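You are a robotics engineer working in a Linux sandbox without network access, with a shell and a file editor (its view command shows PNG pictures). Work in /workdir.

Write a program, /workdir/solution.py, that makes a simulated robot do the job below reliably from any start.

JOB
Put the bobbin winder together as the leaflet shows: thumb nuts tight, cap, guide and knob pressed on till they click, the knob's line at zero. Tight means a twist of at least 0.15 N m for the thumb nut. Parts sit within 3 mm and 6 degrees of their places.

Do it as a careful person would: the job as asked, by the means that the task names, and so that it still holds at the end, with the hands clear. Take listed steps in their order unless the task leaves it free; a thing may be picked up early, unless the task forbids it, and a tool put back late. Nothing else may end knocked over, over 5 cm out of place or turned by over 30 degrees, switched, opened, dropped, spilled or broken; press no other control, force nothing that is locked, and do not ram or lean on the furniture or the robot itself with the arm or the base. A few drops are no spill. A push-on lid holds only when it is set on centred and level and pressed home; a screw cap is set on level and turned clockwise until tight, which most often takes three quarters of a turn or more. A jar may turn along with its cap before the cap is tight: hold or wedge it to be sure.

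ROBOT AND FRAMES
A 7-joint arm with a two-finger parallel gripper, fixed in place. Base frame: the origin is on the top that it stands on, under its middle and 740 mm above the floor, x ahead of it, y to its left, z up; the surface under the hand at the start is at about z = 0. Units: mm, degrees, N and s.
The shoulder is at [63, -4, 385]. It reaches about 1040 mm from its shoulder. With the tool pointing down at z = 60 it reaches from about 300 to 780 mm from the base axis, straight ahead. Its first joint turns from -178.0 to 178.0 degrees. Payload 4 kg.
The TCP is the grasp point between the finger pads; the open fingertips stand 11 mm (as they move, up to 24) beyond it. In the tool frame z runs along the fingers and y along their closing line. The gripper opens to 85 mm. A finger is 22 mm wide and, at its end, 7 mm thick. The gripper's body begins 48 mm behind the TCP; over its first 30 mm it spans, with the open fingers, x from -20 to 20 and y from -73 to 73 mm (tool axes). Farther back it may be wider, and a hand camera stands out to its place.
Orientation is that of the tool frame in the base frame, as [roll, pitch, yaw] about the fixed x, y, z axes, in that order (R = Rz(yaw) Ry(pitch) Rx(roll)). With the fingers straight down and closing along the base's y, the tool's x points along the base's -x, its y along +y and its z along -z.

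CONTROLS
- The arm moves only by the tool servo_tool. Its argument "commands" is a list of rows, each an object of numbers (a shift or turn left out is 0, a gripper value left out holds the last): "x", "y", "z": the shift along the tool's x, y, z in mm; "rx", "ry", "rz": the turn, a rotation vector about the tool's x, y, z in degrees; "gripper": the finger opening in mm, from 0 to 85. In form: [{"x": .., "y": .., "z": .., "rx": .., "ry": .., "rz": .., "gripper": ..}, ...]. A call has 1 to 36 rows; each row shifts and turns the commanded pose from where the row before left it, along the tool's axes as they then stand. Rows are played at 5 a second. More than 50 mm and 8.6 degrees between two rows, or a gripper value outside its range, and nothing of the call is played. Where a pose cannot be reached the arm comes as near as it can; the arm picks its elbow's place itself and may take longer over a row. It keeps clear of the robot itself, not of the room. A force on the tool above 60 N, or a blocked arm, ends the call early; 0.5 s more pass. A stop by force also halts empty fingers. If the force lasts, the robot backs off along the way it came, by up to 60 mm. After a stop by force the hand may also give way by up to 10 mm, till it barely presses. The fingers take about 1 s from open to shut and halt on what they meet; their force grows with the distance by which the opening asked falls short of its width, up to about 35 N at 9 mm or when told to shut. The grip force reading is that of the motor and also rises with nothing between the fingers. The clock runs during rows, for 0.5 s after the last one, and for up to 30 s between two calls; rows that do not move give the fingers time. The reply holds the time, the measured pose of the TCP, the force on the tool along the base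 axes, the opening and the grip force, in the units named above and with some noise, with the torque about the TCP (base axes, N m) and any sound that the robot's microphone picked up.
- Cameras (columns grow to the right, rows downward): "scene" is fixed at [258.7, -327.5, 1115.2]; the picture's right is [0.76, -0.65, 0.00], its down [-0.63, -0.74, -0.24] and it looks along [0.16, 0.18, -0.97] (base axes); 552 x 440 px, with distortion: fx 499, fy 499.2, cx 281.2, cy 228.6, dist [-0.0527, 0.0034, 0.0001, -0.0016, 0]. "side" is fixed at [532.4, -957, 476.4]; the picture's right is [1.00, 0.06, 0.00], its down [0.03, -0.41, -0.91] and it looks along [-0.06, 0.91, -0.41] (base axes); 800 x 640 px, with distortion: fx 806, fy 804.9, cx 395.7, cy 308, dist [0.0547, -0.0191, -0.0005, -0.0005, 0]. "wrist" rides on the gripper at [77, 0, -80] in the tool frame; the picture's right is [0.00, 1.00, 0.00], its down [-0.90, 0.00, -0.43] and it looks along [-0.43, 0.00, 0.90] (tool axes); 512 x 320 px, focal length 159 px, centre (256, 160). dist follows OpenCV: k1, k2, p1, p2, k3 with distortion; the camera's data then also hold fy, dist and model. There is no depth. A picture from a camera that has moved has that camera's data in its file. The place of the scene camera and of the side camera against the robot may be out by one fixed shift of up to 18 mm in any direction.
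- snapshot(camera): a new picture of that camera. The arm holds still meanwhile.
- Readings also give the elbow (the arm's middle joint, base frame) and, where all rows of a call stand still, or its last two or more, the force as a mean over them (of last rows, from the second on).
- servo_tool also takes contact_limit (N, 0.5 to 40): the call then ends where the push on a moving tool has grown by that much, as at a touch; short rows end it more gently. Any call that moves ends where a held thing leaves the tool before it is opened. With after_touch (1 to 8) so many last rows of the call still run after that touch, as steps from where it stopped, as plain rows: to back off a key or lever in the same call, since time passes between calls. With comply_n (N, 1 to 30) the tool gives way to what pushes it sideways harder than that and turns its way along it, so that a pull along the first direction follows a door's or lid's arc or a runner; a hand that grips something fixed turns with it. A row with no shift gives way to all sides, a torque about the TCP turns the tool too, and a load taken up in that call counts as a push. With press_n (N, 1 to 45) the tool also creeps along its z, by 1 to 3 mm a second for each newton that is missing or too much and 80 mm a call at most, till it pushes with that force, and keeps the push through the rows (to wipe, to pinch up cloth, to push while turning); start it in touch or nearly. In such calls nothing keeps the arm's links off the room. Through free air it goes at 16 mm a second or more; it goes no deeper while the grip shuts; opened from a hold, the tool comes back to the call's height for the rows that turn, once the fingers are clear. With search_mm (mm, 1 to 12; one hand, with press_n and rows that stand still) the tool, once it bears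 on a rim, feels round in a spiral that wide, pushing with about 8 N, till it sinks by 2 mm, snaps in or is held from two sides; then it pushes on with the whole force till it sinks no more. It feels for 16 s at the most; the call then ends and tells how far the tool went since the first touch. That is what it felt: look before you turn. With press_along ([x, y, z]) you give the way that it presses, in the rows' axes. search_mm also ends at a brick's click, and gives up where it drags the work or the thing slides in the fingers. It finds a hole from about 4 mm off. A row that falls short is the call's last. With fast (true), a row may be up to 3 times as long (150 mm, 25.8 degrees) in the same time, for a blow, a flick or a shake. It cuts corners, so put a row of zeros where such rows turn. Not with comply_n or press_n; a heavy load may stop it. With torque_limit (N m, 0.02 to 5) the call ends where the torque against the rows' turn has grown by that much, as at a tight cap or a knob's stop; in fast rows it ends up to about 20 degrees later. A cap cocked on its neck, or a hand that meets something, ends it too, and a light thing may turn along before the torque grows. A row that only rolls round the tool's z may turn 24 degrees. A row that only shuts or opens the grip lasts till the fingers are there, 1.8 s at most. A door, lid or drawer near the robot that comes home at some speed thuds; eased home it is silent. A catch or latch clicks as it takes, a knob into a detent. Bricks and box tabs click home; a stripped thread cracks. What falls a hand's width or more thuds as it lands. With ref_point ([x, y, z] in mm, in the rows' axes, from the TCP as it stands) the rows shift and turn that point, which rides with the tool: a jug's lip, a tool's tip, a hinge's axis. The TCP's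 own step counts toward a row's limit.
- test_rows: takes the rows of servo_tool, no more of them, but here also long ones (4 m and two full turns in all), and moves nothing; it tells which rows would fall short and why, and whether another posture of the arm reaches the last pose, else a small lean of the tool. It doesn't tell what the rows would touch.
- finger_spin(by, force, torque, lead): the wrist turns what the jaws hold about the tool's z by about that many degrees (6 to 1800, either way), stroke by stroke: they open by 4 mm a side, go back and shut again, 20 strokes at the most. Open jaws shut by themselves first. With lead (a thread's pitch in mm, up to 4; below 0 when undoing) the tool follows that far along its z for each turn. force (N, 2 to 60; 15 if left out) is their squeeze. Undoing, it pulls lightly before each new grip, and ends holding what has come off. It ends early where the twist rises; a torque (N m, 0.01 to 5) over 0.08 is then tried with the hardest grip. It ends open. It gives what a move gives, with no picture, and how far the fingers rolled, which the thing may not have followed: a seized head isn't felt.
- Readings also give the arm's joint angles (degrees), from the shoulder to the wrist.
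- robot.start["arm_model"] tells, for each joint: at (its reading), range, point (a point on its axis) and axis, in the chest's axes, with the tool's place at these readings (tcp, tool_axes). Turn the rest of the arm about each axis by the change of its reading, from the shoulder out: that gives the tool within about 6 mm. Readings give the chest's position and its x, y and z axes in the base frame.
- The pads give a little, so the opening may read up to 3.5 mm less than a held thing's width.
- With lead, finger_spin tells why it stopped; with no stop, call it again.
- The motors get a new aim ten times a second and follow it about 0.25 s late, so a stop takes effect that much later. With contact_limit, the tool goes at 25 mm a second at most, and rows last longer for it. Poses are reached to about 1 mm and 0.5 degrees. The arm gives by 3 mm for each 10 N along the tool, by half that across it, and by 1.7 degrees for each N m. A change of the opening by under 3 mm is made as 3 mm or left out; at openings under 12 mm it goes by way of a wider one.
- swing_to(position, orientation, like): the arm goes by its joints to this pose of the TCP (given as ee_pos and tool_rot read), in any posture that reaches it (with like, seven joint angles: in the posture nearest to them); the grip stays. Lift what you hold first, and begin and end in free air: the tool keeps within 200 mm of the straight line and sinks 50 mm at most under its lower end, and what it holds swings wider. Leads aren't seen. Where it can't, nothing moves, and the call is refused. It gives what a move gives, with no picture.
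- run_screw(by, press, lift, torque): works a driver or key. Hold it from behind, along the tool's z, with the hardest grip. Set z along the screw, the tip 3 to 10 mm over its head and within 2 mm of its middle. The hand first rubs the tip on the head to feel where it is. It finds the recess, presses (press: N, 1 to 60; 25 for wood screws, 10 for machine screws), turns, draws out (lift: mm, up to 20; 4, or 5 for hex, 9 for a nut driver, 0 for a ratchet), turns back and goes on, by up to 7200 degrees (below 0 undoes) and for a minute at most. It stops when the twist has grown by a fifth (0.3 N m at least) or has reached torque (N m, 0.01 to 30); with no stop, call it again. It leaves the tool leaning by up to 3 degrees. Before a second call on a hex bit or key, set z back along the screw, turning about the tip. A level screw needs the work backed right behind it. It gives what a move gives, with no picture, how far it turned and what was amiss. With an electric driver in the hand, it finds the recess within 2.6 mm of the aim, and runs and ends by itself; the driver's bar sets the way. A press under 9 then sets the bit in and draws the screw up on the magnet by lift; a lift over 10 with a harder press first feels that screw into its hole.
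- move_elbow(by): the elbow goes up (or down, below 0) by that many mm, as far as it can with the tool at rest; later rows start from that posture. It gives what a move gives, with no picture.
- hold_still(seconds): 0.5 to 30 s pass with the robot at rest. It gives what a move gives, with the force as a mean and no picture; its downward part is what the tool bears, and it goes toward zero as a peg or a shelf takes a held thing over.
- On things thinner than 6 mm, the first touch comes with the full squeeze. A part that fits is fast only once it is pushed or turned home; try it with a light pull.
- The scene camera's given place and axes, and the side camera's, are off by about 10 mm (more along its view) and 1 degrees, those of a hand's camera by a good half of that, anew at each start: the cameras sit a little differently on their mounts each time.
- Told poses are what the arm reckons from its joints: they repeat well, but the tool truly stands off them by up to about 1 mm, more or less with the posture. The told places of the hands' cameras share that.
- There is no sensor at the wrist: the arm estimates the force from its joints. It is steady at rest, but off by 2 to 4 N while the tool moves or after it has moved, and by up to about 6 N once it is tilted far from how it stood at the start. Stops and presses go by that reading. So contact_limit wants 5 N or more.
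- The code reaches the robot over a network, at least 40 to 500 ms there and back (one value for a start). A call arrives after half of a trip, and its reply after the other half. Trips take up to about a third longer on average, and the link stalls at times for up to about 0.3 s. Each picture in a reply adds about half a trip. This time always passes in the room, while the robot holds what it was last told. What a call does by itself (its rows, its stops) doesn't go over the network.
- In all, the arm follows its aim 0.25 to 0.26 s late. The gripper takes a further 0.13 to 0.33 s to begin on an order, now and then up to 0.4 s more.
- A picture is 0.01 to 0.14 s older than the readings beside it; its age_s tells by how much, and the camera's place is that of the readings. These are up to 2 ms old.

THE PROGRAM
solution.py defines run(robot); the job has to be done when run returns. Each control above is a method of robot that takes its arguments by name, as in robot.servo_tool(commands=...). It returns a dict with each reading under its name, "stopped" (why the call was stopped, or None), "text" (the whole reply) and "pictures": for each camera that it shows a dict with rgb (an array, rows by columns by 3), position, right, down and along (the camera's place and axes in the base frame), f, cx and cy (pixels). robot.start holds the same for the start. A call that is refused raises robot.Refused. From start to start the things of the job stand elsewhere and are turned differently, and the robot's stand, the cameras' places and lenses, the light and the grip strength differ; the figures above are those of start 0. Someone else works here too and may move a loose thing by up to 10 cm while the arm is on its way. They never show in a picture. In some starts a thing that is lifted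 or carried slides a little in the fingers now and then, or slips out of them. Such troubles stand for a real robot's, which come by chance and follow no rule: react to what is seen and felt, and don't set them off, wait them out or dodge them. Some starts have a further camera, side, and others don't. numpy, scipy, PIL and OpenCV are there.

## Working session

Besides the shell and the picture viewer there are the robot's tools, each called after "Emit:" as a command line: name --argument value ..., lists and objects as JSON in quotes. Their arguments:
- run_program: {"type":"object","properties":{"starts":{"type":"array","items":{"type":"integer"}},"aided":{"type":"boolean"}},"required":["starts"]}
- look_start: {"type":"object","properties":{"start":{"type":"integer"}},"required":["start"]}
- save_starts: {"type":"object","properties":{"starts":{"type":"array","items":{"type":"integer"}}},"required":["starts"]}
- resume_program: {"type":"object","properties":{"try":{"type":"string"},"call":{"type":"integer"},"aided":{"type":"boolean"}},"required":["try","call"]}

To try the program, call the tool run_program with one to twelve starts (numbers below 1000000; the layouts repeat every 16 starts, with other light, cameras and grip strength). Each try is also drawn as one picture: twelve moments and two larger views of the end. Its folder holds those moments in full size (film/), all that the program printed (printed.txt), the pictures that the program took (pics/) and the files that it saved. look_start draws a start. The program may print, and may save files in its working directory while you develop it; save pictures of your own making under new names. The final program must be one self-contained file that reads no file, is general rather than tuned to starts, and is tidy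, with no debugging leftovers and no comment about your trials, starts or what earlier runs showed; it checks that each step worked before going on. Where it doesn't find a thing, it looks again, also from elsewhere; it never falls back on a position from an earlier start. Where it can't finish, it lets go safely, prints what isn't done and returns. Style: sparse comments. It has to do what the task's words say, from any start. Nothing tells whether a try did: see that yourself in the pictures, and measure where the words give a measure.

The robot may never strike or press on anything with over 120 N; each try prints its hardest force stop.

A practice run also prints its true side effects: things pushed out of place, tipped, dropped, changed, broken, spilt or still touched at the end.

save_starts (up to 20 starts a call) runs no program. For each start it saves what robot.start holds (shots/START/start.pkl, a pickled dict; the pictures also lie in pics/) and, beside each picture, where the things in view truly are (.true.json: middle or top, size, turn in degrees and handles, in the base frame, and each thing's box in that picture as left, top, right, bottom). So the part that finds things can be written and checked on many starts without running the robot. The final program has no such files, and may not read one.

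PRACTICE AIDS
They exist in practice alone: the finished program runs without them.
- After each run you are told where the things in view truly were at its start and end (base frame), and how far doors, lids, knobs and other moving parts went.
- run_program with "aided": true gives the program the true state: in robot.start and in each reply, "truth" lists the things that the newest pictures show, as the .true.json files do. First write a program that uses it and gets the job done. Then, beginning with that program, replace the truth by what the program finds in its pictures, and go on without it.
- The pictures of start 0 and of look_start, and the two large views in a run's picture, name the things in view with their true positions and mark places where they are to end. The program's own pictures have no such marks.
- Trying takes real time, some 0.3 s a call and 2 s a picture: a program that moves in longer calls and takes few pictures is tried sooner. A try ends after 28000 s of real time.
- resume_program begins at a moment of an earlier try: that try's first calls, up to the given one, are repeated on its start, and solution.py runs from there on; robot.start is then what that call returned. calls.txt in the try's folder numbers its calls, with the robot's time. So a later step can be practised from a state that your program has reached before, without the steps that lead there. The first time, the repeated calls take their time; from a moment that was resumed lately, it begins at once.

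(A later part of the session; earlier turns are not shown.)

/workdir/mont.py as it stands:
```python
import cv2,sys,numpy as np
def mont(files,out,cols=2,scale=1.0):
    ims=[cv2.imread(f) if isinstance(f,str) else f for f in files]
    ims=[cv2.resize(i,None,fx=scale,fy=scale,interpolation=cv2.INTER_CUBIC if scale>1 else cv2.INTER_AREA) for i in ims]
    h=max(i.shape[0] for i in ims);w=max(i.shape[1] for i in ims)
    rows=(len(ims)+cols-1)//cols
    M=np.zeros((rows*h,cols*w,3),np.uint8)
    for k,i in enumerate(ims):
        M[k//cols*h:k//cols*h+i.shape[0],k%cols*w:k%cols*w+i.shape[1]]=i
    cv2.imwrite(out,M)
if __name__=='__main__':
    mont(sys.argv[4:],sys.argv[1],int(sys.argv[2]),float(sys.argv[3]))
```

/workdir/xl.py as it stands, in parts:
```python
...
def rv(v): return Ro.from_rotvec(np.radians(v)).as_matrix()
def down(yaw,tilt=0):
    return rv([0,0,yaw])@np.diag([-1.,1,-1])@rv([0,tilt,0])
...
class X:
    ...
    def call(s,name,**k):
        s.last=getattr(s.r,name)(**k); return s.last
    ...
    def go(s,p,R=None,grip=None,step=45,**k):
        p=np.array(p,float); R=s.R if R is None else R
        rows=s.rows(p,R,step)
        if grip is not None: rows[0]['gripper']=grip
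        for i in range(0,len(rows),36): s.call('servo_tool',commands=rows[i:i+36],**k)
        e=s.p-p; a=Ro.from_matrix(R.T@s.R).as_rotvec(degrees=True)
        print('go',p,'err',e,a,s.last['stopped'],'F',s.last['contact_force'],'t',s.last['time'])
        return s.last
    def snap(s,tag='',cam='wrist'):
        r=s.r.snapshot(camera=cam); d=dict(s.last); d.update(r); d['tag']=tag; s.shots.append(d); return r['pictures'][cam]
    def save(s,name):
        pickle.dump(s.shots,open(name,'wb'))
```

View /workdir/v/a.png

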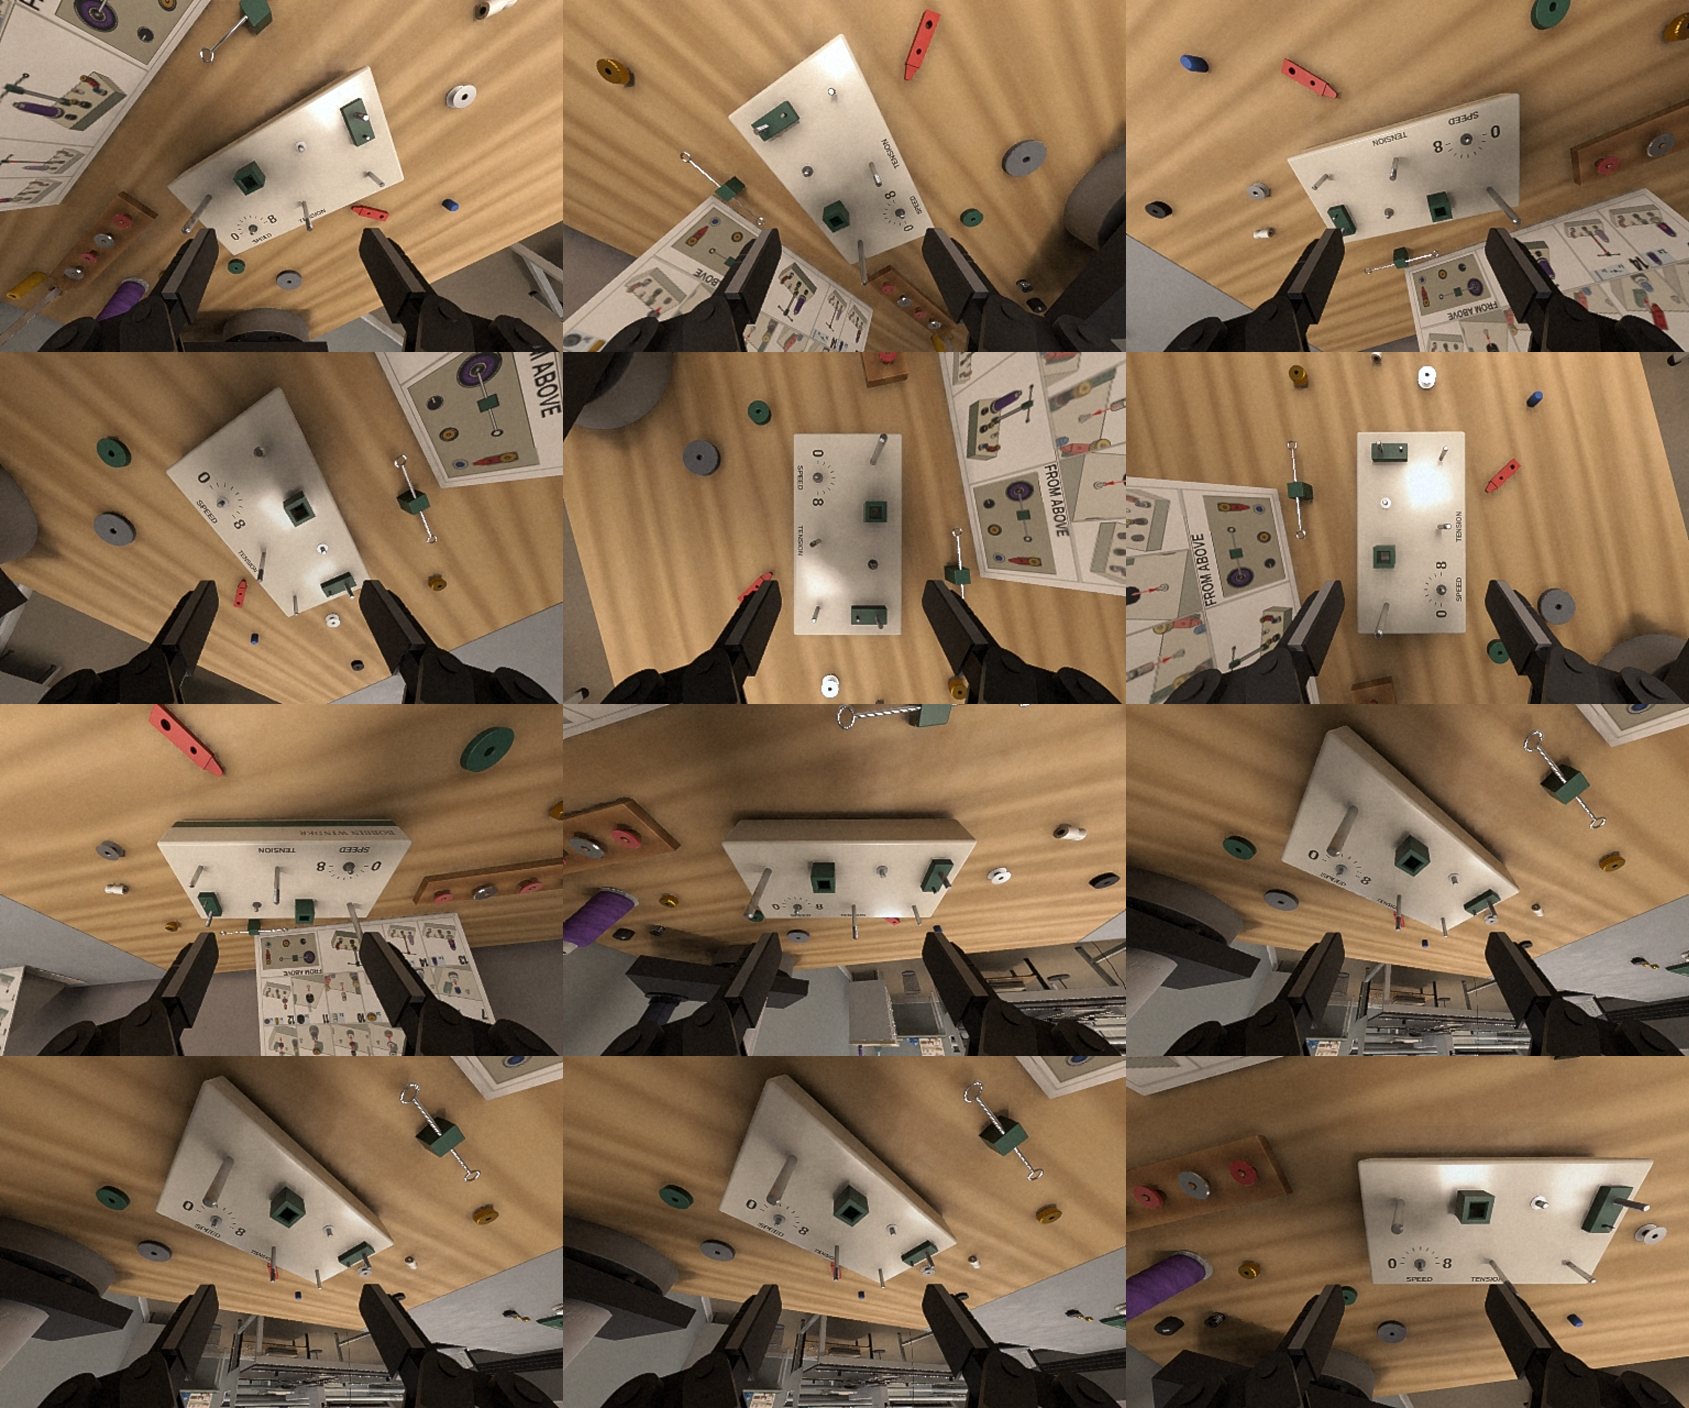

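View /workdir/v/b.png

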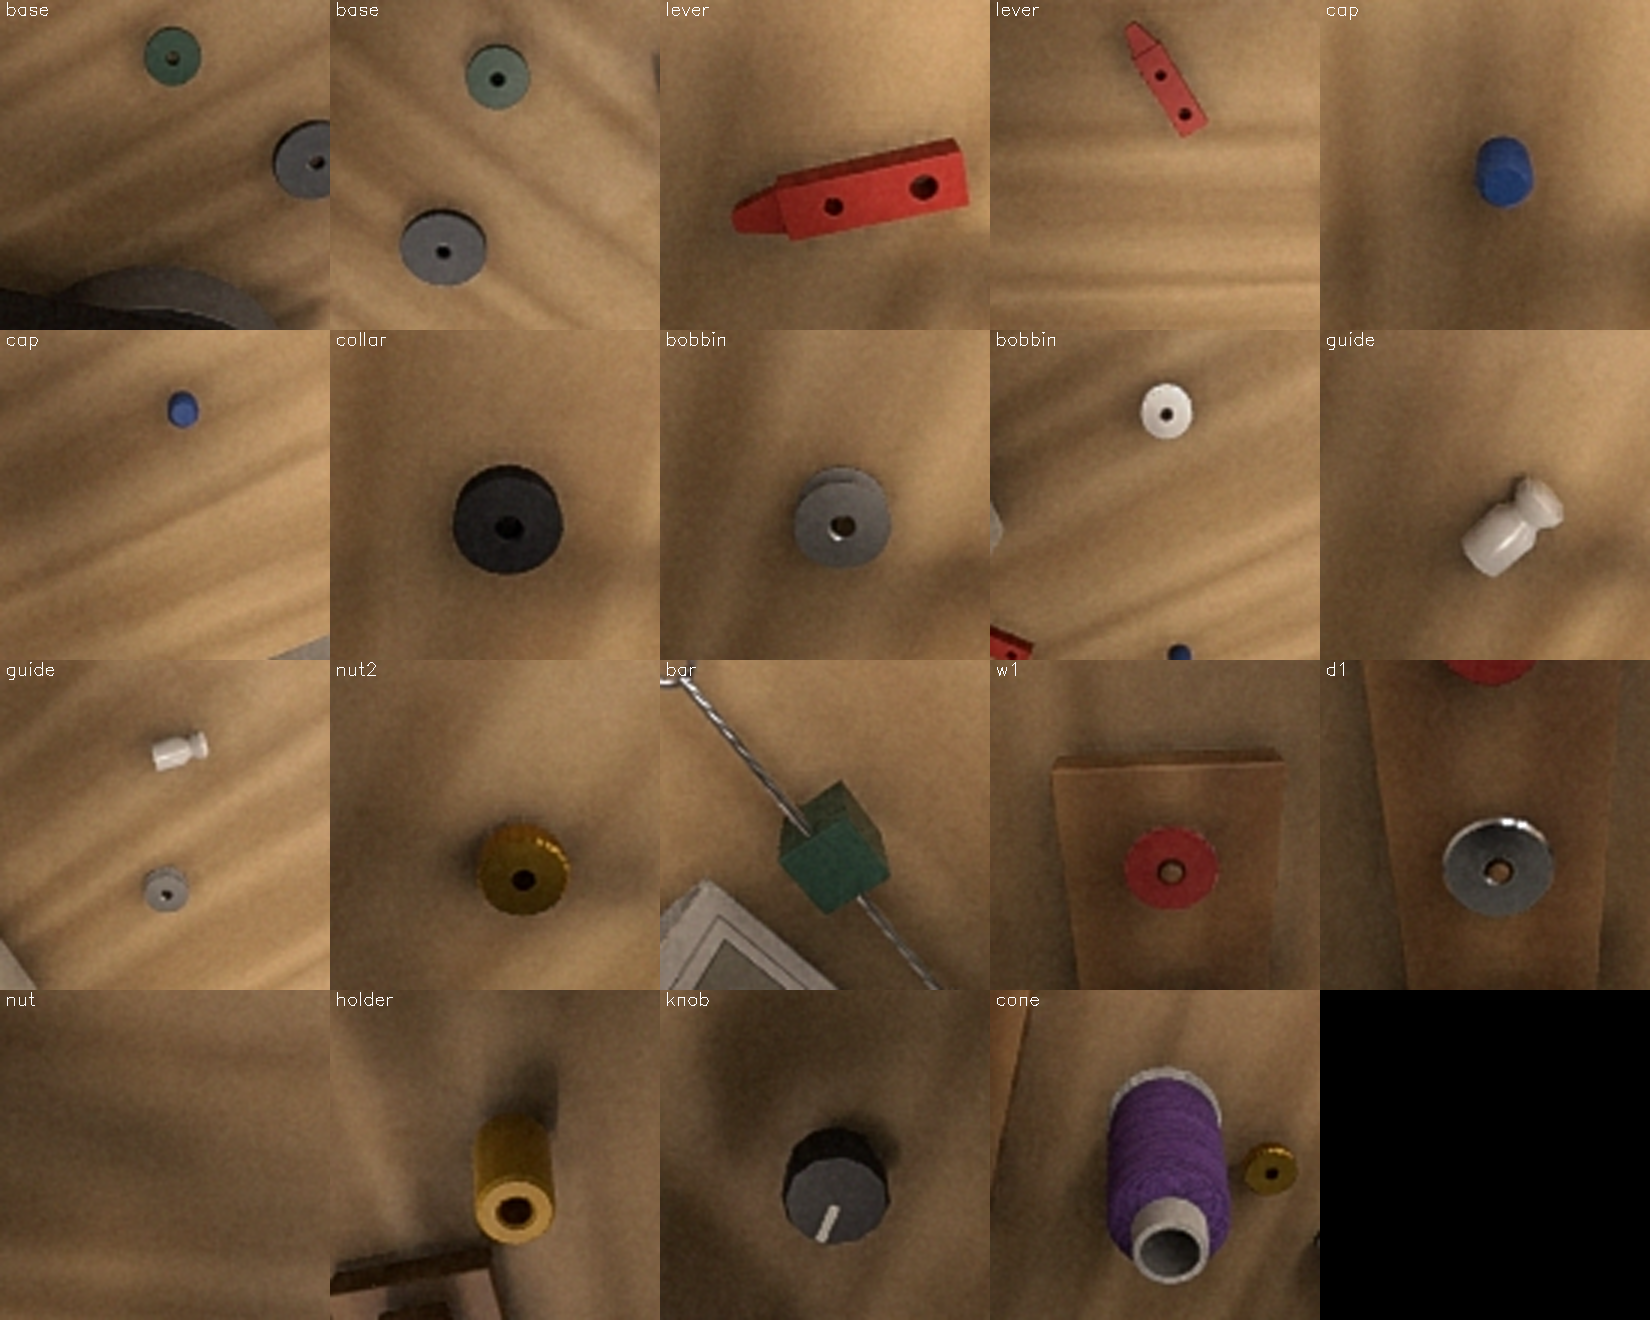

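```bash
cd /workdir; ls -l --time-style=full-iso runs/006_start0/{solution.py,printed.txt,film.png} | cut -c30-; grep -n "err" runs/006_start0/printed.txt | awk -F'err' '{print $0}' | grep -vE "None" | head; sed -n 84,112p runs/006_start0/printed.txt | cut -c1-130; cat > ba.py <<'E'
import pickle,numpy as np,cv2,itertools
from xl import *
from scipy.optimize import least_squares
from scipy.sparse import lil_matrix
def campose(w): return np.array(w['position']),np.stack([w['right'],w['down'],w['along']],1)
def ba(views,verbose=True):
    sift=cv2.SIFT_create(contrastThreshold=.02)
    F=[]
    for w in views:
        g=cv2.resize(cv2.cvtColor(w['rgb'],cv2.COLOR_RGB2GRAY),None,fx=2,fy=2,interpolation=cv2.INTER_CUBIC)
        m=np.full(g.shape,255,np.uint8); m[400:]=0
        k,d=sift.detectAndCompute(g,m); F.append((np.array([q.pt for q in k])/2-.25-.125,d))
    P=[campose(w) for w in views]; f=views[0]['f']; c0=np.array([255.5,159.5])
    bf=cv2.BFMatcher(); M=[]
    def rays(i,uv,P): 
        r=np.c_[(uv-c0)/f,np.ones(len(uv))]@P[i][1].T; return r/np.linalg.norm(r,axis=1)[:,None]
    for i,j in itertools.combinations(range(len(views)),2):
        m=[a for a,b in bf.knnMatch(F[i][1],F[j][1],k=2) if a.distance<.7*b.distance]
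        if len(m)<6 or np.linalg.norm(P[i][0]-P[j][0])<30: continue
        M.append((i,j,F[i][0][[a.queryIdx for a in m]],F[j][0][[a.trainIdx for a in m]]))
    n=len(views)
    def poses(x):
        out=[]
        for i,(c,R) in enumerate(P):
            e=x[6+6*i:12+6*i]
            out.append((c+R@x[:3]+e[:3],rv(e[3:])@R@rv(x[3:6])))
        return out
    def res(x,sp=.5):
        Q=poses(x); o=[]
        for i,j,a,b in M:
            ra,rb=rays(i,a,Q),rays(j,b,Q); t=Q[j][0]-Q[i][0]; t/=np.linalg.norm(t)
            na=np.cross(t,ra); nb=np.cross(t,rb)
            o.append((na*rb).sum(1)/np.sqrt((na**2).sum(1)+(nb**2).sum(1))*f/.25)
        return np.concatenate(o)
    x=np.zeros(6+6*n)
    for sc in (10,3,1): x[:6]=least_squares(lambda y:res(np.r_[y,x[6:]]),x[:6],loss='cauchy',f_scale=sc).x
    print(x[:6],np.median(abs(res(x))),len(res(x)))
    pr=np.r_[np.zeros(6),np.tile([1/.5]*3+[1/.05]*3,n)]
    def full(x):
        r=res(x); return np.r_[np.sign(r)*np.sqrt(np.log1p(r*r)),x*pr]
    x=least_squares(full,x,max_nfev=12).x
    print(x[:6],np.median(abs(res(x)))); print(x[6:].reshape(-1,6).std(0))
    return x,poses(x)
if __name__=='__main__':
    S=pickle.load(open('runs/006_start0/close.pkl','rb'))
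    V=[d['pictures']['wrist'] for d in S if d['tag'] in('H','Hc')]
    V=V[:12]+V[19:]
    x,Q=ba(V); pickle.dump((x,Q,V),open('ba0.pkl','wb'))
E
time python3 ba.py
```

```text
013 1970-01-01 00:00:00.000000000 +0000 runs/006_start0/film.png
832 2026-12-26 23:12:35.303824082 +0000 runs/006_start0/printed.txt
332 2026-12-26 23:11:40.532010556 +0000 runs/006_start0/solution.py
   q [-44.3, 47.9, -85.5, 145.0, -115.3, -54.2, 174.4] 
go [262.2  36.7 220. ] err [0.1 0.3 0.6] [-0.1  0.2 -0.1] None F [-1.5, 0.3, 0.4] t 136.5
go [262.3  37.  220.6] err [ 0.1 -0.5 -0.1] [-0.1 -0.2  0.4] None F [-1.1, 0.2, 0.4] t 139.3
go [ 375.61 -177.89  220.  ] err [0.89 0.29 0.5 ] [-0.1  -0.2  -0.31] None F [-1.4, 0.7, -0.1] t 141.3
go [ 375.61 -177.89   51.82] err [ 0.69  1.09 -0.32] [ 0.1   0.1  -0.41] None F [0.3, 0.4, 1.6] t 142.7
   q [-63.2, 62.2, -50.2, 121.9, -97.8, -43.2, 105.7] 
go [ 377.1 -177.5  180. ] err [-0.2  0.4  0.8] [-0.   0.2 -0. ] None F [-0.7, 0.2, 1.5] t 145.1
go [ 381.89 -200.39  180.  ] err [-1.39  5.69 -0.8 ] [ 0.17  0.23 18.29] None F [-2.0, -0.1, 1.0] t 148.5
go [ 381.89 -200.39   51.82] err [ -2.29   5.99 124.58] [-0.07 -0.21 17.99] None F [-1.9, 0.0, 2.3] t 149.3
   q [-69.6, 97.2, -116.6, 117.2, -95.8, -117.1, 175.4] 
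go [ 379.6 -194.3  220. ] err [-0.2  0.6  0.4] [-0.2  0.   0. ] None F [-0.7, 0.5, 0.1] t 151.4
go [ 392.17 -301.18  220.  ] err [ 0.53 -0.52 -0.5 ] [0.1 0.  0. ] None F [-0.6, 0.4, 2.3] t 154.2
go [ 392.17 -301.18   59.79] err [ 0.43  0.48 -0.29] [-0.  -0.3 -0.1] None F [-2.1, 0.5, 1.2] t 155.6
   q [-82.7, 89.7, -84.4, 104.8, -89.0, -84.6, 115.8] 
go [ 392.2 -300.9  180. ] err [0.  0.  0.1] [ 0.1 -0.  -0. ] None F [-0.7, -0.1, 0.9] t 158.2
go [ 393.18 -321.83  180.  ] err [-0.68  7.73 -0.5 ] [ 0.22 -0.04 31.6 ] None F [-0.2, -0.6, 1.5] t 160.9
go [ 393.18 -321.83   59.79] err [ -0.78   8.93 119.01] [ 0.08 -0.29 31.6 ] None F [-1.3, -0.5, 1.3] t 161.7
   q [-77.6, 97.0, -116.4, 100.9, -87.7, -117.4, 175.1] 
go [ 392.4 -312.9  220. ] err [-0.3 -0.2  0.3] [-0.1 -0.1 -0. ] None F [-0.9, -1.1, 0.9] t 163.8
go [ 631.61 -412.34  220.  ] err [0.89 1.64 0.4 ] [ 0.2   0.1  -0.41] None F [-1.1, 1.1, 0.8] t 166.0
go [ 631.61 -412.34   51.82] err [-0.91 -0.66 -0.62] [ 0.1  -0.1  -0.01] None F [0.0, 0.4, 0.6] t 167.5
   q [-48.6, 92.9, -89.4, 31.8, -89.1, -87.2, 160.9] 
go [ 630.9 -413.3  220. ] err [ 0.2  0.  -0.5] [0. 0. 0.] None F [-1.0, -0.2, 0.5] t 170.9
go [ 551.53 -253.54  220.  ] err [1.07 0.84 0.2 ] [-0.2   0.1   0.12] None F [-1.0, -1.3, 0.9] t 173.3
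go [ 551.53 -253.54   52.81] err [-0.33  0.14 -0.01] [-0.2   0.1   0.12] None F [-1.9, 1.4, 2.7] t 174.9
   q [-60.1, 94.3, -89.9, 82.2, -85.6, -89.4, 130.5] 
go [ 551.1 -253.3  180. ] err [ 0.  -1.1 -0.8] [-0.  -0.2 -0. ] None F [-1.5, 1.2, 2.2] t 178.1
go [ 558.54 -275.47  180.  ] err [-3.74 12.17  0.5 ] [ 0.1   0.27 48.01] None F [-0.5, 0.4, 2.4] t 180.7
go [ 558.54 -275.47   52.81] err [ -3.74  12.07 127.69] [ 0.1   0.27 48.01] None F [-0.5, 0.2, 1.9] t 181.5
[-4.69 -6.71 11.71  0.13  0.13  0.13] 11.802363931387752 8056
[-4.54 -6.77 11.58  0.11  0.09  0.15] 11.797657327201108
[0.19 0.26 0.22 0.03 0.02 0.02]
real	0m35.606s
user	0m42.246s
sys	0m0.463s
```

```bash
cd /workdir; python3 - <<'E'
s=open('ba.py').read()
s=s.replace("    pr=np.r_","    r=res(x); k=0; M2=[]\n    for i,j,a,b in M:\n        g=abs(r[k:k+len(a)])<6; k+=len(a)\n        if g.sum()>4: M2.append((i,j,a[g],b[g]))\n    M[:]=M2; print(len(M),np.median(abs(res(x))),len(res(x)))\n    pr=np.r_")
s=s.replace("-.25-.125,d)","-.25,d)").replace("contrastThreshold=.02","contrastThreshold=.02,enable_precise_upscale=True").replace("m[400:]=0","m[400:,:420]=0;m[400:,600:]=0;m[560:]=0")
open('ba.py','w').write(s)
E
time python3 ba.py; cat > t1.py <<'E'
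import pickle,numpy as np,cv2
from xl import *
x,Q,V=pickle.load(open('ba0.pkl','rb'))
def proj(P,q):
    c=(P-q[0])@q[1]; return c[...,:2]/c[...,2:]*159.1+[255.5,159.5]
def rect(z,s=.2,ids=None):
    xs=np.arange(-140,140,s);ys=np.arange(80,-80,-s); X,Y=np.meshgrid(xs,ys)
    P=np.stack([X,Y,X*0+z],-1)@rv([0,0,-60]).T+[469,-42,0]
    L=[]
    for q,w in zip(Q,V):
        uv=proj(P,q).astype(np.float32); L.append(cv2.remap(w['rgb'],uv[...,0],uv[...,1],cv2.INTER_CUBIC))
    return np.array(L)
for z in (42,43,44,45,46,47,48,49,50):
    L=rect(z,.5); m=np.median(L,0).mean(-1); print(z,np.abs(cv2.Laplacian(m[220:290,60:330],cv2.CV_64F)).mean())
E
python3 t1.py
```

```text
[-4.68 -6.89 11.79  0.09  0.13  0.12] 6.737379086413865 9756
175 0.5555882136558221 4741
[-4.58 -6.73 11.56  0.12  0.1   0.12] 0.4588999534941731
[0.18 0.2  0.21 0.03 0.02 0.02]
42 5.100617283950619
43 5.183721340388009
44 5.245873015873017
45 5.297019400352735
46 5.457336860670195
47 5.665026455026457
48 5.714656084656086
49 5.882134038800707
50 5.74530864197531
real	0m30.793s
user	0m38.117s
sys	0m0.485s
```

```bash
cd /workdir; cat >> t1.py <<'E'
L=rect(48.5,1/6); m=np.median(L,0).astype(np.uint8)[...,::-1].copy()
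for a in range(-130,131,10):
    u=int((a+140)*6); cv2.line(m,(u,0),(u,12),(0,0,255),1); cv2.putText(m,str(a),(u-12,25),0,.4,(255,255,255))
for a in range(-70,71,10):
    u=int((80-a)*6); cv2.line(m,(0,u),(12,u),(0,0,255),1); cv2.putText(m,str(a),(14,u+4),0,.4,(255,255,255))
cv2.imwrite('v/a.png',m)
E
python3 t1.py >/dev/null
```

```text
(no output)
```

View /workdir/v/a.png

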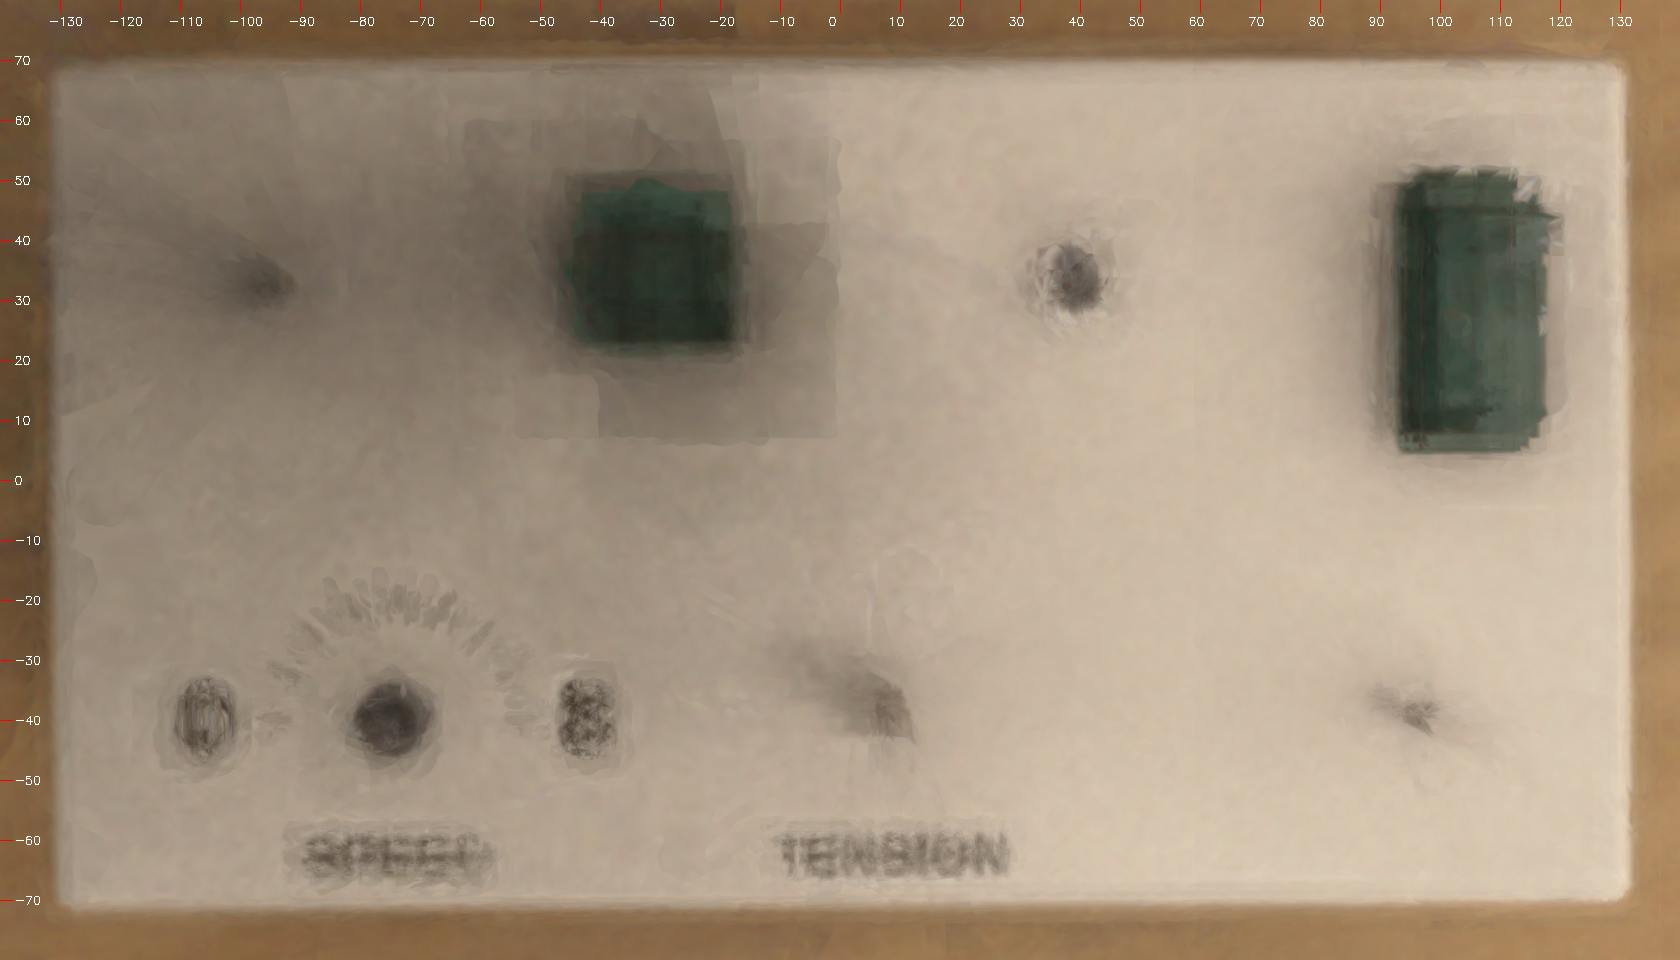

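```bash
cd /workdir; cat > t1.py <<'E'
import pickle,numpy as np,cv2
from xl import *
from mont import mont
x,Q,V=pickle.load(open('ba0.pkl','rb'))
def proj(P,q):
    c=(P-q[0])@q[1]; return c[...,:2]/c[...,2:]*159.1+[255.5,159.5]
def rect(z,s,box):
    xs=np.arange(box[0],box[1],s);ys=np.arange(box[3],box[2],-s); X,Y=np.meshgrid(xs,ys)
    P=np.stack([X,Y,X*0+z],-1)@rv([0,0,-60]).T+[469,-42,0]
    L=[]
    for q,w in zip(Q,V):
        uv=proj(P,q).astype(np.float32); L.append(cv2.remap(w['rgb'],uv[...,0],uv[...,1],cv2.INTER_CUBIC))
    return np.array(L)
mont([np.median(rect(z,.25,(-125,35,-72,-10)),0).astype(np.uint8)[...,::-1] for z in (44,45,46,47,50,51,52,53)],'v/a.png',2,1)
E
python3 t1.py
```

```text
(no output)
```

View /workdir/v/a.png

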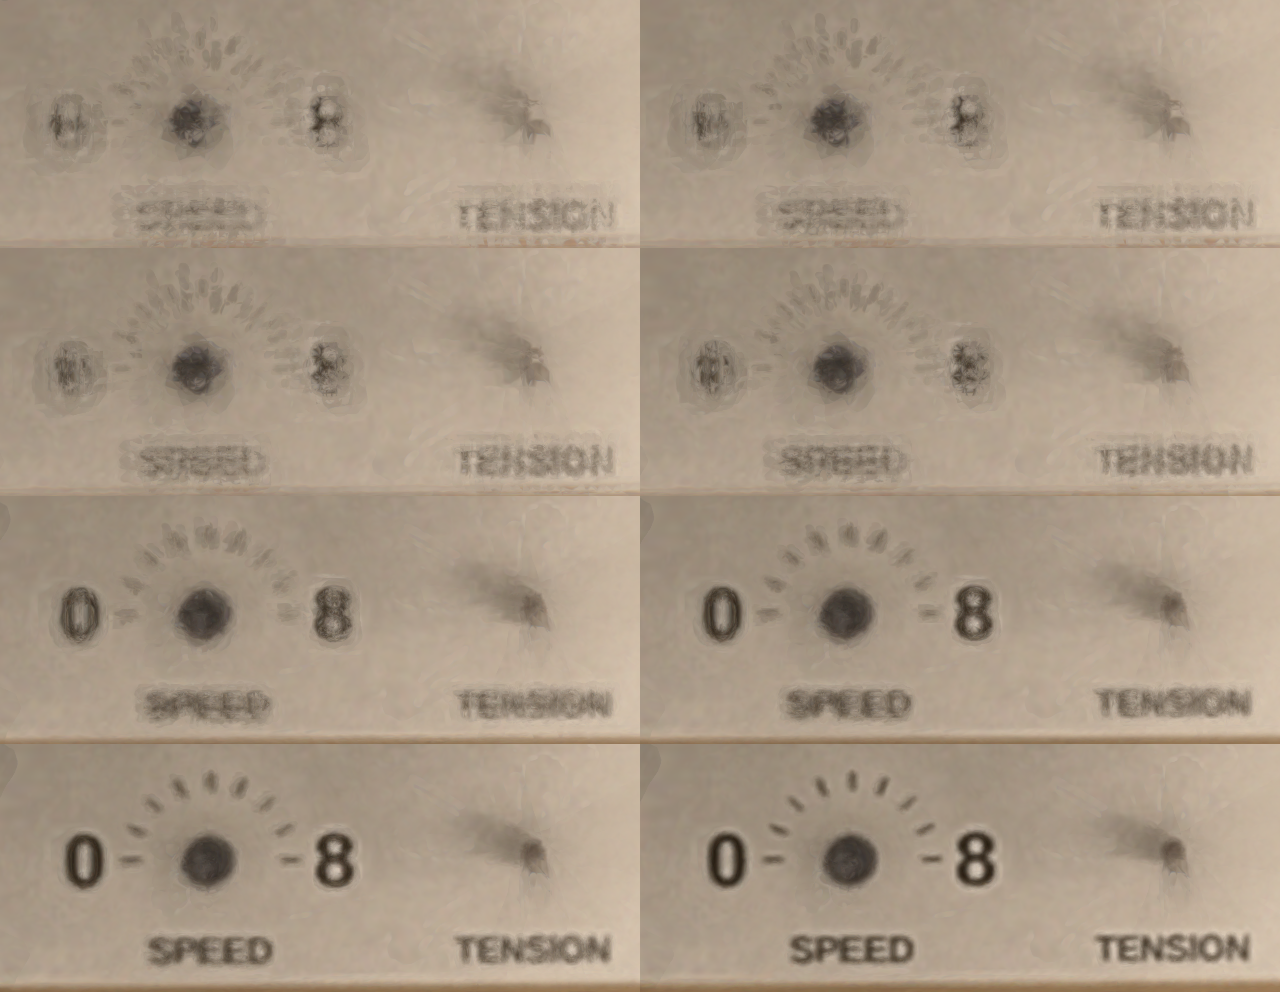

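```bash
cd /workdir; cat > rc.py <<'E'
import pickle,numpy as np,cv2
from xl import *
from mont import mont
x,Q,V=pickle.load(open('ba0.pkl','rb'))
def proj(P,q):
    c=(P-q[0])@q[1]; return c[...,:2]/c[...,2:]*159.1+[255.5,159.5]
def W(P): return P@rv([0,0,-60]).T+[469,-42,0]
def samp(P):
    L=[]
    for q,w in zip(Q,V):
        uv=proj(P,q).astype(np.float32); L.append(cv2.remap(w['rgb'],uv[...,0],uv[...,1],cv2.INTER_CUBIC))
    return np.array(L)
def rect(z,s,box):
    xs=np.arange(box[0],box[1],s);ys=np.arange(box[3],box[2],-s); X,Y=np.meshgrid(xs,ys)
    return samp(W(np.stack([X,Y,X*0+z],-1)))
def ruler(m,x0,y1,k,step=10):
    h,w=m.shape[:2]
    for a in range(-300,301,step):
        u=int(round((a-x0)*k)); 
        if 0<=u<w: cv2.line(m,(u,0),(u,8),(0,0,255),1); cv2.putText(m,str(a),(u-10,20),0,.35,(255,255,255))
        u=int(round((y1-a)*k))
        if 0<=u<h: cv2.line(m,(0,u),(8,u),(0,0,255),1); cv2.putText(m,str(a),(10,u+4),0,.35,(255,255,255))
    return m
E
cat > t1.py <<'E'
from rc import *
m=np.median(rect(53,1/6,(-140,140,-80,80)),0).astype(np.uint8)[...,::-1].copy()
cv2.imwrite('v/a.png',ruler(m,-140,80,6))
# side views of each pin: plane through the pin facing the camera
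out=[]
for (a,b) in [(-92,33),(-30,35),(38,33),(102,41),(102,16),(-72,-39),(8,-38),(95,-38)]:
    P0=W(np.array([a,b,70.])); sc=[]
    for i,q in enumerate(Q):
        d=P0-q[0]; uv=proj(P0,q); sc.append((np.hypot(*d[:2])/np.linalg.norm(d)/((d@q[1][:,2])))*(30<uv[0]<480 and 30<uv[1]<200))
    for i in np.argsort(sc)[::-1][:2]:
        d=P0-Q[i][0]; t=np.array([d[1],-d[0],0])/np.hypot(*d[:2])
        U,Z=np.meshgrid(np.arange(-17,17,1/6),np.arange(125,42,-1/6))
        P=np.array([P0[0],P0[1],0])+U[...,None]*t+Z[...,None]*[0,0,1]
        out.append(ruler(samp(P)[i][...,::-1].copy(),-17,125,6))
mont(out,'v/b.png',8,1)
E
python3 t1.py
```

```text
(no output)
```

View /workdir/v/a.png

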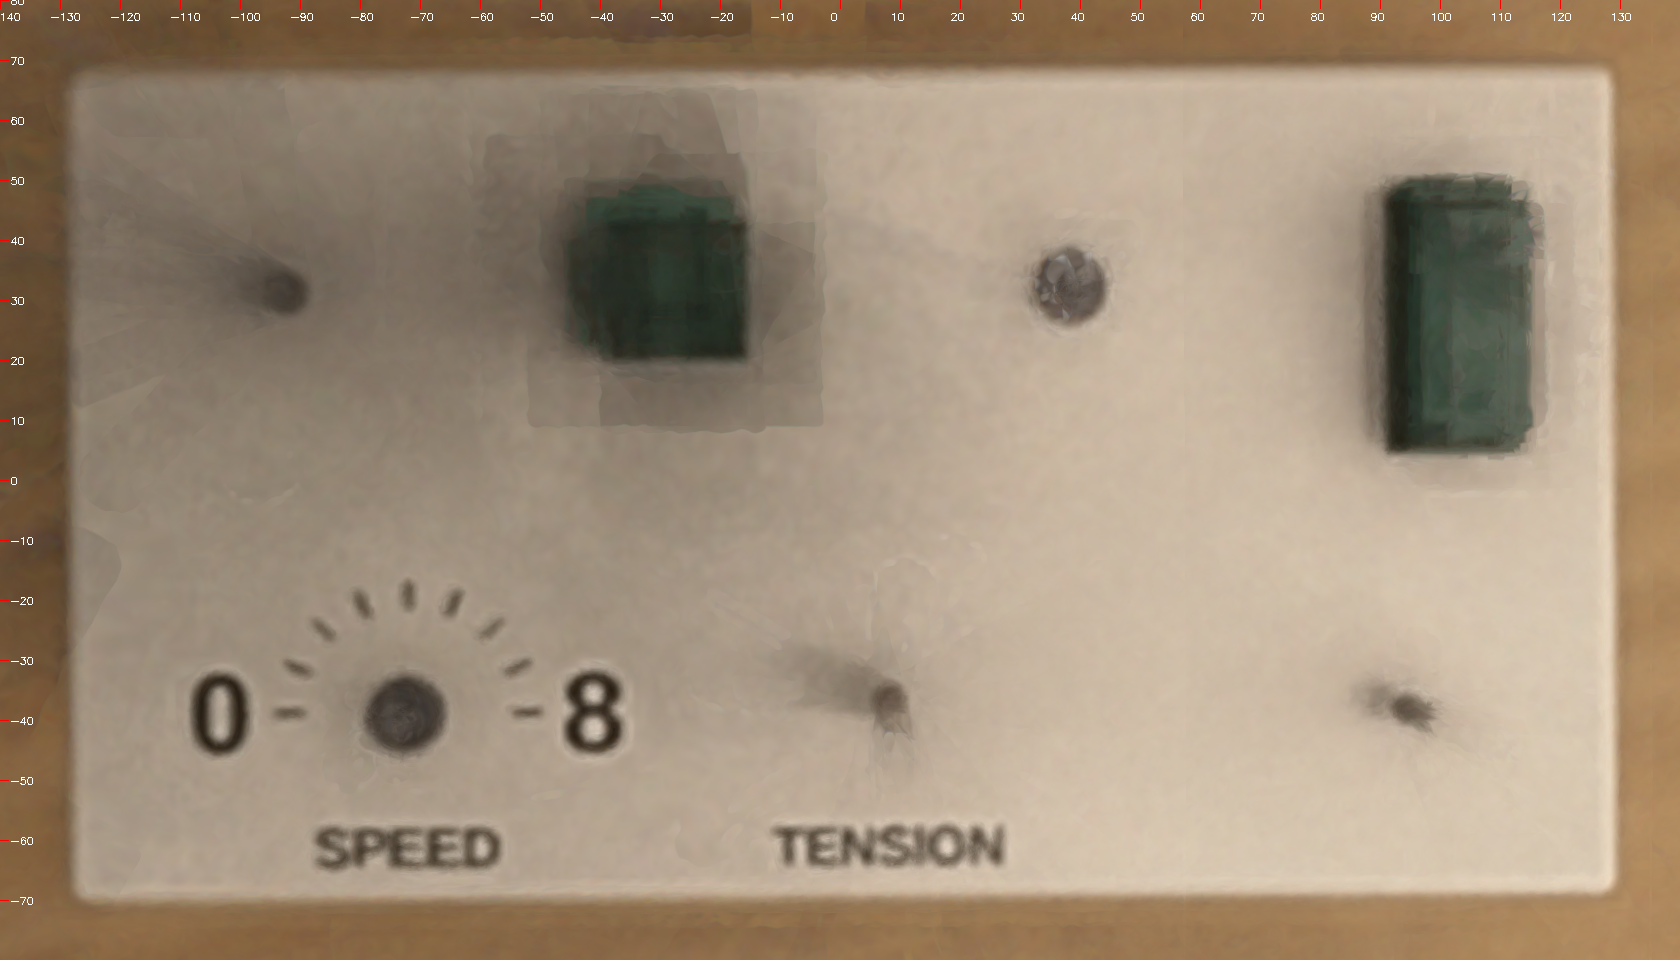

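View /workdir/v/b.png

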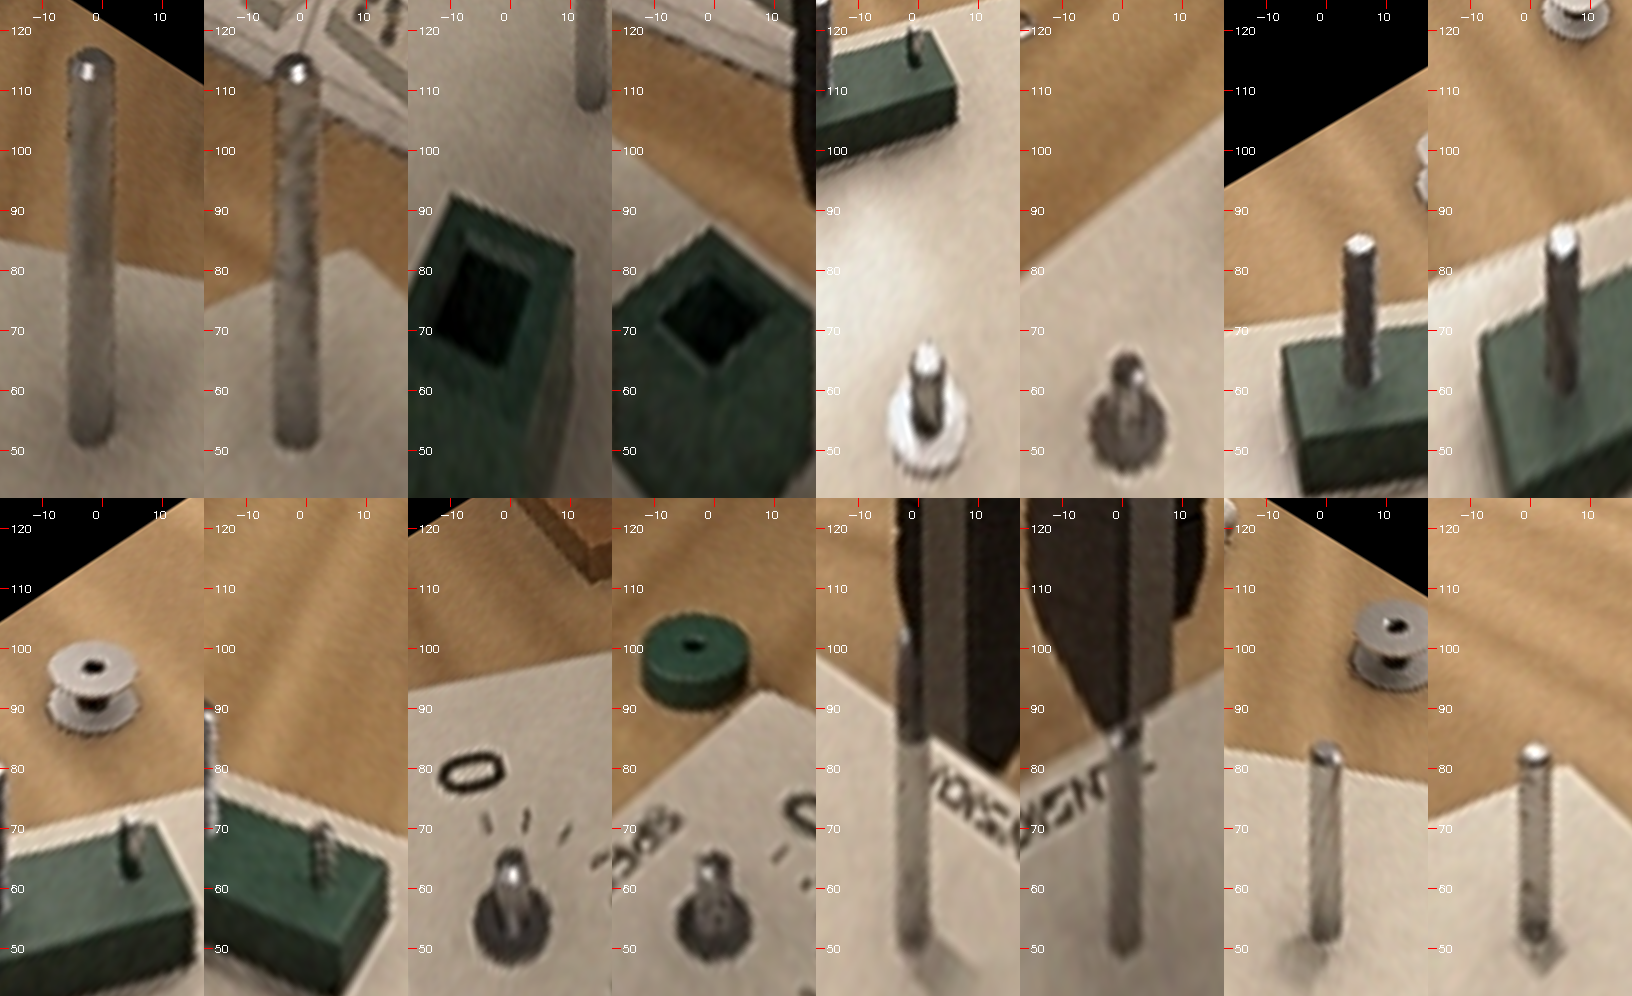

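```bash
cd /workdir; cat >> xl.py <<'E'

class Arm:
    def __init__(s,start):
        m=start['arm_model']; o=np.array(start['chest position'])
        s.at=np.array(m['at']); s.lim=np.array(m['range']); s.pt=np.array(m['point'])+o
        s.ax=np.array(m['axis']); s.ax/=np.linalg.norm(s.ax,axis=1)[:,None]
        s.tcp=np.array(m['tcp'])+o; s.R=Ro.from_matrix(np.array(m['tool_axes']).T).as_matrix()
    def fk(s,q):
        Rs=Ro.from_rotvec(s.ax*np.radians(q-s.at)[:,None]).as_matrix()
        R=np.eye(3);t=np.zeros(3);P=[];A=[]
        for r,p,a in zip(Rs,s.pt,s.ax):
            P.append(R@p+t);A.append(R@a); t=t+R@(p-r@p); R=R@r
        return R@s.tcp+t,R@s.R,np.array(P),np.array(A)
    def ik(s,p,R,q):
        q=np.array(q,float); free=[0,1,3,4,5,6]
        for i in range(60):
            a,B,P,A=s.fk(q); e=np.r_[(p-a)/300,Ro.from_matrix(R@B.T).as_rotvec()]
            if abs(e).max()<1e-3: return (q+180)%360-180
            J=np.r_[np.cross(A,a-P).T/300,A.T][:,free]
            d=np.linalg.solve(J.T@J+1e-3*np.eye(6),J.T@e); q[free]+=np.degrees(d*min(1,.5/abs(d).max()))
    def best(s,p,R,q0=None):
        w=p-R[:,2]*310; az=np.degrees(np.arctan2(w[1],w[0]-60)); out=[]
        for q3 in (0,25,-25,50,-50):
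            q=s.ik(p,R,[az+q3*.5,40,q3,90,0,50,0])
            if q is None: continue
            for qq in (q,(q*[1,1,1,1,1,-1,1]+[0,0,0,0,180,0,180]+180)%360-180):
                m=np.minimum(qq-s.lim[:,0],s.lim[:,1]-qq)
                if m.min()>2: out.append((abs(q3)*.3+(np.maximum(0,20-m)).sum()*2+max(0,20-abs(qq[5]))*2+(0 if q0 is None else abs(qq-q0).max()*.1)+abs(qq[4])*.1,qq))
        return min(out,key=lambda a:a[0])[1] if out else None
def swing(x,p,R):
    if not hasattr(x,'arm'): x.arm=Arm(x.r.start)
    p=np.array(p,float); q0=np.array(x.last['joint angles']); q=x.arm.best(p,R,q0); t=x.last['time']
    if q is None: print('no ik',p); return False
    try: x.call('swing_to',position=p.tolist(),orientation=Ro.from_matrix(R).as_euler('xyz',degrees=True).tolist(),like=q.tolist())
    except x.r.Refused as e: print('refused',e); return False
    print('swing',p.round(),'dq',abs(q-q0).max().round(),'dist',np.linalg.norm(p-x.arm.fk(q0)[0]).round(),'dt',round(x.last['time']-t,1),'err',x.p-p,'qerr',abs(q-x.last['joint angles']).max().round(1),x.last['stopped'])
    return True
E
cat > solution.py <<'E'
import sys,os
sys.path.insert(0,'/workdir')
from xl import *
def run(robot):
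    x=X(robot)
    swing(x,[420,100,350],down(150))
    for yaw in (90,180):
        swing(x,[520,-450,190],down(yaw+3))
        for g in (85,30):
            x.call('servo_tool',commands=[{'gripper':g}]); x.call('hold_still',seconds=0.5); x.snap('hand',"side")
    # fingertip reach by touching the bench
    swing(x,[480,-380,80],down(140))
    for g in (85,55,30,15,0):
        x.call('servo_tool',commands=[{'gripper':g}])
        x.go([480,-380,32 if g<80 else 22]); x.call('hold_still',seconds=0.5); f0=x.last['contact_force']; x.snap('grip')
        x.call('servo_tool',commands=[{'z':1.}]*16,contact_limit=5); a=(x.last['ee_pos'][2],x.last['contact_force'][2],x.last['stopped'])
        x.call('hold_still',seconds=0.5); print('touch',g,x.last['finger_gap'],f0,a,x.last['ee_pos'],x.last['contact_force'])
        x.call('servo_tool',commands=[{'z':1.}]); print('   +1',x.last['ee_pos'],x.last['contact_force'])
        x.call('servo_tool',commands=[{'z':1.}]); print('   +1',x.last['ee_pos'],x.last['contact_force'])
        x.call('servo_tool',commands=[{'z':0.}]); print('   +0',x.last['ee_pos'],x.last['contact_force'])
        x.go([480,-380,45])
    x.call('servo_tool',commands=[{'gripper':85}])
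    parts={'base':(259,50,10,[170,240]),'pad':(216,-55,9,[160,200]),'lever':(390,-186,10,[165,75]),'cap':(403,-311,18,[90,180]),'collar':(645,-422,10,[60,0]),'bobbin':(566,-261,11,[10,90]),'guide':(655,-256,16,[20,60,100]),'nut2':(741,-163,14,[10,60]),
      'w1':(388,210,27,[20,70]),'d1':(348,254,27,[20,60]),'spring':(93,229,16,[0,200]),'holder':(227,459,42,[100,-10]),'knob':(35,300,20,[20,-20]),'cone':(195,274,100,[20,90]),'mast':(234,380,200,[20,-30]),'bar':(643,-13,27,[125,100])}
    for n,(a,b,h,yaws) in parts.items():
        for k,yaw in enumerate(yaws):
            tilt=-25 if k==0 else 0
            R=down(yaw,tilt); tgt=np.array([a,b,h/2]); p=tgt-R[:,2]*(45+h*.6)
            if n in('mast','cone'): p=tgt+R@[30,0,-(45+h*.6)]
            x.go([x.p[0],x.p[1],max(250,x.p[2])])
            if not swing(x,[p[0],p[1],max(250,p[2])],R): continue
            x.go(p,R); x.call('hold_still',seconds=0.5); x.snap(n)
    x.save('close.pkl')
E
```

```text
(no output)
```

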